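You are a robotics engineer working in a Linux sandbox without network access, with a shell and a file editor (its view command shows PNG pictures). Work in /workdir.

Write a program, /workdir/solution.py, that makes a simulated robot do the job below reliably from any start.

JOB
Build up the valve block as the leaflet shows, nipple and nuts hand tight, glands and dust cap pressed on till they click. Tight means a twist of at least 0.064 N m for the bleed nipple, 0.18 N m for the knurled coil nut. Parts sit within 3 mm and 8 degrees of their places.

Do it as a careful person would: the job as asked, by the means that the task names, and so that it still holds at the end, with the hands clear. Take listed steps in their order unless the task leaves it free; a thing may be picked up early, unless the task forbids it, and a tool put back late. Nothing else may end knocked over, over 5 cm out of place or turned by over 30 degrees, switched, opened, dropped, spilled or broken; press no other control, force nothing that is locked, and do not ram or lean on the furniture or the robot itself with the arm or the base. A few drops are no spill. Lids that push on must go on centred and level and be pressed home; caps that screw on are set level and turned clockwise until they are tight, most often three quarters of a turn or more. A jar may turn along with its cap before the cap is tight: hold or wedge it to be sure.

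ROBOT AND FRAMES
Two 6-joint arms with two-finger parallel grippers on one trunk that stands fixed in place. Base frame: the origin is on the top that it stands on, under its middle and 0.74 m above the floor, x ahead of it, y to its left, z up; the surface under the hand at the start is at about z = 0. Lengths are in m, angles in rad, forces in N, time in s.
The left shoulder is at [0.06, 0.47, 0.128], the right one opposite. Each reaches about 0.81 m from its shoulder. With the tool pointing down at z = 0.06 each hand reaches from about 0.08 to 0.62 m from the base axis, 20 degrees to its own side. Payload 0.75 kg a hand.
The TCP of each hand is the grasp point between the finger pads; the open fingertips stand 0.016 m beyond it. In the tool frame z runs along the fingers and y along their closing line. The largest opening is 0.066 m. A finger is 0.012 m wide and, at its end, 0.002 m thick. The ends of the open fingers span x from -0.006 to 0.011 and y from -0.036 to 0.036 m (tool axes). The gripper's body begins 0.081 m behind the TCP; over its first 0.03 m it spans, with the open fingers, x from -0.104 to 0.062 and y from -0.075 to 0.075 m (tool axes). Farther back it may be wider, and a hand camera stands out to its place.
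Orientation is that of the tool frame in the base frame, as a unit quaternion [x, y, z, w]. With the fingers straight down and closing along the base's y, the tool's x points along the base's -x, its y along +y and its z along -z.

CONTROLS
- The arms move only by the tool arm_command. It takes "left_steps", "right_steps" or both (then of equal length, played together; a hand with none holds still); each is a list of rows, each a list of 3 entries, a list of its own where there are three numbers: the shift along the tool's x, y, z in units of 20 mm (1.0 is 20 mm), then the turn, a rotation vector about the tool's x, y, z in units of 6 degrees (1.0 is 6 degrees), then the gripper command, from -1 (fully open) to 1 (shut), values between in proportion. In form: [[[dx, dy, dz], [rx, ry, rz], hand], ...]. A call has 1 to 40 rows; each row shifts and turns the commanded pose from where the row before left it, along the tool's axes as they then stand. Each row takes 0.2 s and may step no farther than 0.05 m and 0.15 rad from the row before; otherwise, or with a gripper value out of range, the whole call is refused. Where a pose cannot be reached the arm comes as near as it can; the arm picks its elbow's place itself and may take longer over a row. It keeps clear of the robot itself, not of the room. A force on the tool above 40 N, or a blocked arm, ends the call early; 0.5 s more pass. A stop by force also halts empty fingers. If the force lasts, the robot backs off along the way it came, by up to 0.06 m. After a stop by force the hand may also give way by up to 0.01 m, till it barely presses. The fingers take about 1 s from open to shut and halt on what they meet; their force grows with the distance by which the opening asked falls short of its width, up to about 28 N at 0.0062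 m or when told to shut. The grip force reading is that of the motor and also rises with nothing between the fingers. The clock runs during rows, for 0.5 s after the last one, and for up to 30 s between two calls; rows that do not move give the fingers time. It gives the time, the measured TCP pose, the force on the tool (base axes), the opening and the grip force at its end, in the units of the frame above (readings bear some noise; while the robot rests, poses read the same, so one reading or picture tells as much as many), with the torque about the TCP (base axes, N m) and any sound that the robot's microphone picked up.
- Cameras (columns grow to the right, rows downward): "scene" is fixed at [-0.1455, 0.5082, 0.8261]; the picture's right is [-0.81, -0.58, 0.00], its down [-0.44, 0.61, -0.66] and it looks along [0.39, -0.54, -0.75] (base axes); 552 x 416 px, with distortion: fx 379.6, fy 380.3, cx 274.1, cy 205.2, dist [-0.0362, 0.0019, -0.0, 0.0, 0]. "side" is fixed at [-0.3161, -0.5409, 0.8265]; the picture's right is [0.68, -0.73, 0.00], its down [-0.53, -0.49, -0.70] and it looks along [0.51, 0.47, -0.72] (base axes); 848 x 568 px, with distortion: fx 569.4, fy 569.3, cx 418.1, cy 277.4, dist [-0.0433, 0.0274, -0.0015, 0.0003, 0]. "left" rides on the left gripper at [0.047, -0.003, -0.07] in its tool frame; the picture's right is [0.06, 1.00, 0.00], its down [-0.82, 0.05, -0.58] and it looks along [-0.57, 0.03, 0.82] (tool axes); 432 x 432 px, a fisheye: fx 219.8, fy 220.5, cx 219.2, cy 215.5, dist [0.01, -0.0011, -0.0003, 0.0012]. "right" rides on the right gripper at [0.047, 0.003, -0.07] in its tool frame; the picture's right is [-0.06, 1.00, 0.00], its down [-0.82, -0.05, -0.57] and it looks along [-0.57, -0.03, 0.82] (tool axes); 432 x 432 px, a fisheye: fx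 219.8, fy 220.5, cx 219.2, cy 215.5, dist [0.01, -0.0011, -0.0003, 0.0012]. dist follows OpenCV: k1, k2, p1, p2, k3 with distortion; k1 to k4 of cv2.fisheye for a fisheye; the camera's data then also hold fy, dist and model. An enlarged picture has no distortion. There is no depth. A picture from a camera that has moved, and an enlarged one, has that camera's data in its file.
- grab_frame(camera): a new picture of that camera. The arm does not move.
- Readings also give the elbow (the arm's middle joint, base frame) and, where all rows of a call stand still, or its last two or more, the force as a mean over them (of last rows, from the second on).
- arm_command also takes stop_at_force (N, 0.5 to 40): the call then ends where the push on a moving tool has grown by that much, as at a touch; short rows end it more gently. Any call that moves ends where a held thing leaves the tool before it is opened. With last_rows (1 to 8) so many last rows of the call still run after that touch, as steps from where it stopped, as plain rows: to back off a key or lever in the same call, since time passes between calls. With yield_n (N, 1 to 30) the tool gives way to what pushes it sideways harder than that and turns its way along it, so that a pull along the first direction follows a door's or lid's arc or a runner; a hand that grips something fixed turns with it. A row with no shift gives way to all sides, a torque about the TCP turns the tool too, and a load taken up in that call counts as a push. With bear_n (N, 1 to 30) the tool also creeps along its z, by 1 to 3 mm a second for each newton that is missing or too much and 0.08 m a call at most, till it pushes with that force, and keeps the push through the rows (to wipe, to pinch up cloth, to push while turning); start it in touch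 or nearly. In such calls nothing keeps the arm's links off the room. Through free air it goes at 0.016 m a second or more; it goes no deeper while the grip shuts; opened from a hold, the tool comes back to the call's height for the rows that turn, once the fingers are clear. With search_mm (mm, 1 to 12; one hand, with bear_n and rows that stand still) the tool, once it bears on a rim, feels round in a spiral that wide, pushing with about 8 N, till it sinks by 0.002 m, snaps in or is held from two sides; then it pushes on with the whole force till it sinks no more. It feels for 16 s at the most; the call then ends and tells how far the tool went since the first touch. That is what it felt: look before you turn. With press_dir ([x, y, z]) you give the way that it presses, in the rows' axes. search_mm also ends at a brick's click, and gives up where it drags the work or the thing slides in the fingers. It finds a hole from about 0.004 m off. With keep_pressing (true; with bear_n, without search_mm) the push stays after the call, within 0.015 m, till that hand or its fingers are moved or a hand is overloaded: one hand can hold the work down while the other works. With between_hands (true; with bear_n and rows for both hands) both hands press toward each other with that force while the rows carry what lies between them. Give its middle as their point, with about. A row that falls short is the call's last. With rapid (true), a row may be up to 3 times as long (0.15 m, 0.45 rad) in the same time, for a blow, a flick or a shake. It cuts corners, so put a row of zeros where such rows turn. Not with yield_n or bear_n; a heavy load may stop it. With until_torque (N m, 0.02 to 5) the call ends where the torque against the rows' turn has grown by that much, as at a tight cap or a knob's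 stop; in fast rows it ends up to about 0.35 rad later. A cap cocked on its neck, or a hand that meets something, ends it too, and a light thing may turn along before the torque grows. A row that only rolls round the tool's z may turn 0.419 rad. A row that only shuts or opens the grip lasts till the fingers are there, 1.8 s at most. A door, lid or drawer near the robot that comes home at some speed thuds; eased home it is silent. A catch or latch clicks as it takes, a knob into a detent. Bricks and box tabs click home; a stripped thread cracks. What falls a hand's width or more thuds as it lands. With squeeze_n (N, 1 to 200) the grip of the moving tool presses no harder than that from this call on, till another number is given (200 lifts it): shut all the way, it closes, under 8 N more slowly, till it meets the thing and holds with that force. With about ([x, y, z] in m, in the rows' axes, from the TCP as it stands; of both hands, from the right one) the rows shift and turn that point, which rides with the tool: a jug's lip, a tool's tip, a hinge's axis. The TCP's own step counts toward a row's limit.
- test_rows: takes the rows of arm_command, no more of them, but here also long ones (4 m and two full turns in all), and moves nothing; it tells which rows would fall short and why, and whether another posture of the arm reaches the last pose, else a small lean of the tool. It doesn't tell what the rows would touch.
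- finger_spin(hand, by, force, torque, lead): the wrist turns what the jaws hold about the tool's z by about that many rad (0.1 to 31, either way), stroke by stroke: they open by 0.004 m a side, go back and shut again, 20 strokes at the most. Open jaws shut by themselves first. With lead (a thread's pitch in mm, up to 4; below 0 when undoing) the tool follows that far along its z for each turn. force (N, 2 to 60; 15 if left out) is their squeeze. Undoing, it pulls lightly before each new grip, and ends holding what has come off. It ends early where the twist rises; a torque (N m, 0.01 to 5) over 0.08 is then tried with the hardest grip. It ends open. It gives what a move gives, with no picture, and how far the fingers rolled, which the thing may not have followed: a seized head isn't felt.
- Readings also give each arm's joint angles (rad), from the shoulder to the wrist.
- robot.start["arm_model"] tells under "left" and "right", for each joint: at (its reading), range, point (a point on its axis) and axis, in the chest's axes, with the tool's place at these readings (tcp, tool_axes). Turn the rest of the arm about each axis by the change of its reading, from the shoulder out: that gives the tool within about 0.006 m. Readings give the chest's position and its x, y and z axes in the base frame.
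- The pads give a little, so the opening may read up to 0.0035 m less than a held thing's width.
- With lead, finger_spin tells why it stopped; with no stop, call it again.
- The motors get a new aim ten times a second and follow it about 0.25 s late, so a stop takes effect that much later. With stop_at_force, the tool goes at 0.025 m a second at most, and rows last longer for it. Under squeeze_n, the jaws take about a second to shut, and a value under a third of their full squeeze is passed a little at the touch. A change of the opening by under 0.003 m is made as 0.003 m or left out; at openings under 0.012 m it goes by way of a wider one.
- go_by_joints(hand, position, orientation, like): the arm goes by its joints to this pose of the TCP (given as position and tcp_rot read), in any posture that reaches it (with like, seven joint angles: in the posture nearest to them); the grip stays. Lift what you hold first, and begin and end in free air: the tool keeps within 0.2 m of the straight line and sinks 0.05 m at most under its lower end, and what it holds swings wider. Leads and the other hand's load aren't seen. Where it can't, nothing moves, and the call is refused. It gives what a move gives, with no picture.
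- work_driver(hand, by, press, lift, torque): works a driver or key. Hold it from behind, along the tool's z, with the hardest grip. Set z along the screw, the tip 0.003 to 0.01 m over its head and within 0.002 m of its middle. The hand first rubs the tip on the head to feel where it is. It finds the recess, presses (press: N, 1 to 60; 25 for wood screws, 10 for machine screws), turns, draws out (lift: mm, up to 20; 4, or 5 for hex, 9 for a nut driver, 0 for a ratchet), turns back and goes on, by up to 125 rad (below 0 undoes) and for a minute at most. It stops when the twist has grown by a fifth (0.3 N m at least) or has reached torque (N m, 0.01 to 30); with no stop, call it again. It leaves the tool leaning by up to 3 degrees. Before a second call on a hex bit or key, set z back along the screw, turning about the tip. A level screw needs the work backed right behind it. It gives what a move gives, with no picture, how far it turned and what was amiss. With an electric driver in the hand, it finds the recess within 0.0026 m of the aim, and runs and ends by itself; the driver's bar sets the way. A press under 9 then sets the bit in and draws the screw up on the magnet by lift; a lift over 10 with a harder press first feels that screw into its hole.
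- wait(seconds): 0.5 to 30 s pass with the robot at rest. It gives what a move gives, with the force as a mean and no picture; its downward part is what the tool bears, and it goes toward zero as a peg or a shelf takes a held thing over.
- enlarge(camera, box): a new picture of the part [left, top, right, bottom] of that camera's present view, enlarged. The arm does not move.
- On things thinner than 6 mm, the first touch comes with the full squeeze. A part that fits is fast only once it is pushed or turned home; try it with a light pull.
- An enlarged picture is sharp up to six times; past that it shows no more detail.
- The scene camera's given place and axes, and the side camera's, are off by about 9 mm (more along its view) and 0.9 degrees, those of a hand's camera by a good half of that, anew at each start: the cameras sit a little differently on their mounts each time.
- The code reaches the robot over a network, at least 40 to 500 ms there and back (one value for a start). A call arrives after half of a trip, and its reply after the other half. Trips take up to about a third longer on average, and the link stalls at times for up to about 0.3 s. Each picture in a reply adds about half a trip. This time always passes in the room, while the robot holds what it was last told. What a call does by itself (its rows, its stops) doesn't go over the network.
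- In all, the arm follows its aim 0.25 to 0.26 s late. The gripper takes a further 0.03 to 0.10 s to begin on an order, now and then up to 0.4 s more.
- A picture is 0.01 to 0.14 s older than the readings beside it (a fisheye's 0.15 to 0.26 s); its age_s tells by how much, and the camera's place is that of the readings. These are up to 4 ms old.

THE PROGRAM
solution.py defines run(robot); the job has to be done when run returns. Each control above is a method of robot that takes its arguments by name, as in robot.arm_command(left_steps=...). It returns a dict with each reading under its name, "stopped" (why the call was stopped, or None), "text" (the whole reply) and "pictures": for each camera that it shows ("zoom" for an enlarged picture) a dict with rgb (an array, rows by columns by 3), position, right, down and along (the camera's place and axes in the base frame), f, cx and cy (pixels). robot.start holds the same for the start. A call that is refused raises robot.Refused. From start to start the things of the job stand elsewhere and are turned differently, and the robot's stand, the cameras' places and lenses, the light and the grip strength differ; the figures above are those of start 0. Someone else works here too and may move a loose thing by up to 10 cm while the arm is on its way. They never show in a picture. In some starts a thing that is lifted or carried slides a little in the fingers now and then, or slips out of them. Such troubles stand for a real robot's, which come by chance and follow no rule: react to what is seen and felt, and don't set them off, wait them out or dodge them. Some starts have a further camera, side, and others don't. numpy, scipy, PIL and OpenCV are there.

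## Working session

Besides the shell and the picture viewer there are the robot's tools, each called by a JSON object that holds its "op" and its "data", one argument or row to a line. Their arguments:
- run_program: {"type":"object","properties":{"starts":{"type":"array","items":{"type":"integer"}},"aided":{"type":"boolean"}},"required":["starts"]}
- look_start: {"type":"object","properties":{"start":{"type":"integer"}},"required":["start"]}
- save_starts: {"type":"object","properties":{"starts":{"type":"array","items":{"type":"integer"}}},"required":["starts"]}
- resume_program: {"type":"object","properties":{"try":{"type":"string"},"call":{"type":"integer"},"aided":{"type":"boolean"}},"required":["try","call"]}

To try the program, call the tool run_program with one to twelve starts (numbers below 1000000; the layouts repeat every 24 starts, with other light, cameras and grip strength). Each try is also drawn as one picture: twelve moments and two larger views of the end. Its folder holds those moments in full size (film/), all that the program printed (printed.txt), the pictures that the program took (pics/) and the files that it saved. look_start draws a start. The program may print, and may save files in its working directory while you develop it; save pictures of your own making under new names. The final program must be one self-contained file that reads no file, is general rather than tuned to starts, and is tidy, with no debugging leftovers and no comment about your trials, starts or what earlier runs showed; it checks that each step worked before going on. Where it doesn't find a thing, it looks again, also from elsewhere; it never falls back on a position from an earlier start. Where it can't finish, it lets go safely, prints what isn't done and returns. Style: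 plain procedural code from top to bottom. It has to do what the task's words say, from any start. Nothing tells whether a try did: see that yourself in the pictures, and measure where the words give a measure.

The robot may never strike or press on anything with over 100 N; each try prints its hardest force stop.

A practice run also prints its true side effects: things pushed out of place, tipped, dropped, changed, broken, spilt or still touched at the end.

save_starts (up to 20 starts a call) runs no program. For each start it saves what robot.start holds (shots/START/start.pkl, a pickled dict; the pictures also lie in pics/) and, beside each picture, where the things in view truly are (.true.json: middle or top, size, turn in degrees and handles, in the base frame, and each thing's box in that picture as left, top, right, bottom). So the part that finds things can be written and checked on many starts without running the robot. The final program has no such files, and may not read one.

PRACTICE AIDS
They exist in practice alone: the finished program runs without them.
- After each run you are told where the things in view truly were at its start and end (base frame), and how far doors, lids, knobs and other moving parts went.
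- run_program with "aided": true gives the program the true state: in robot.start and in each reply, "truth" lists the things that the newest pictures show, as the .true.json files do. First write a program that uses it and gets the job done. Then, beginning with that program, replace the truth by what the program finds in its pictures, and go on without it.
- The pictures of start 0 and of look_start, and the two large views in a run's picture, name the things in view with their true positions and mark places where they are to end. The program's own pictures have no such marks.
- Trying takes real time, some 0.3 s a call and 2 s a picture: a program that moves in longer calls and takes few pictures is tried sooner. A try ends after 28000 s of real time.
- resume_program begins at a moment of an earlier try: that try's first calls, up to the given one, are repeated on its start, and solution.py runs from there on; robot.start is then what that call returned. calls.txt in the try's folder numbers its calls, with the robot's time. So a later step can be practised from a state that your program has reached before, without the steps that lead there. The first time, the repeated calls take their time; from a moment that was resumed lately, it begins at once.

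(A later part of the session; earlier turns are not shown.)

View /workdir/v/a.png

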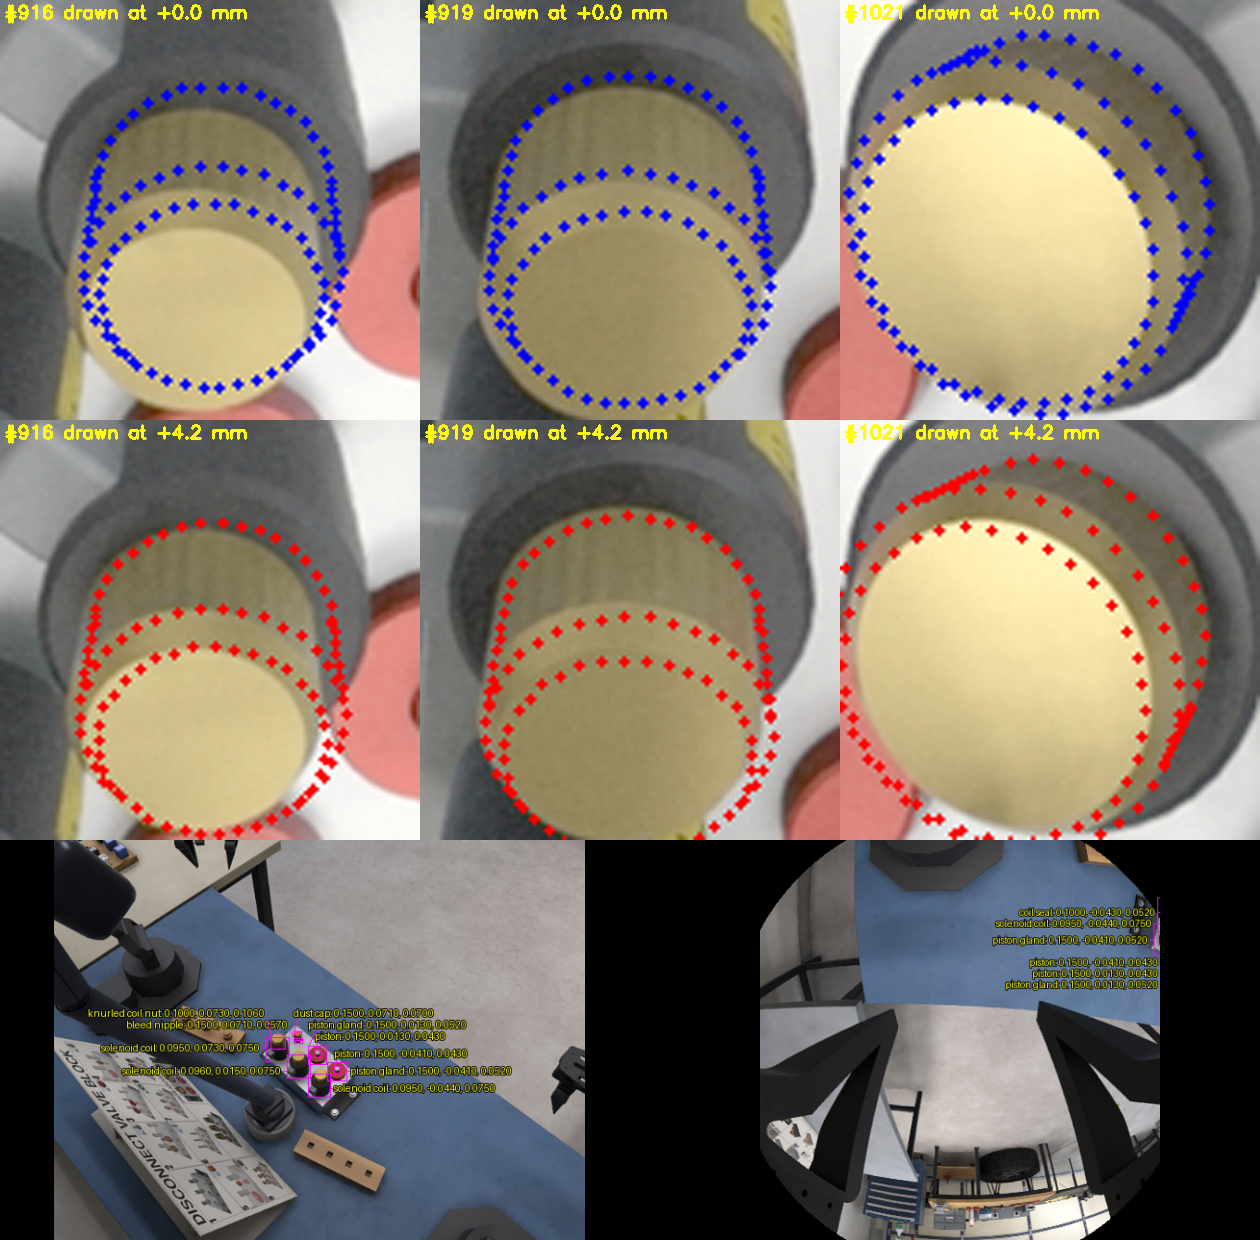

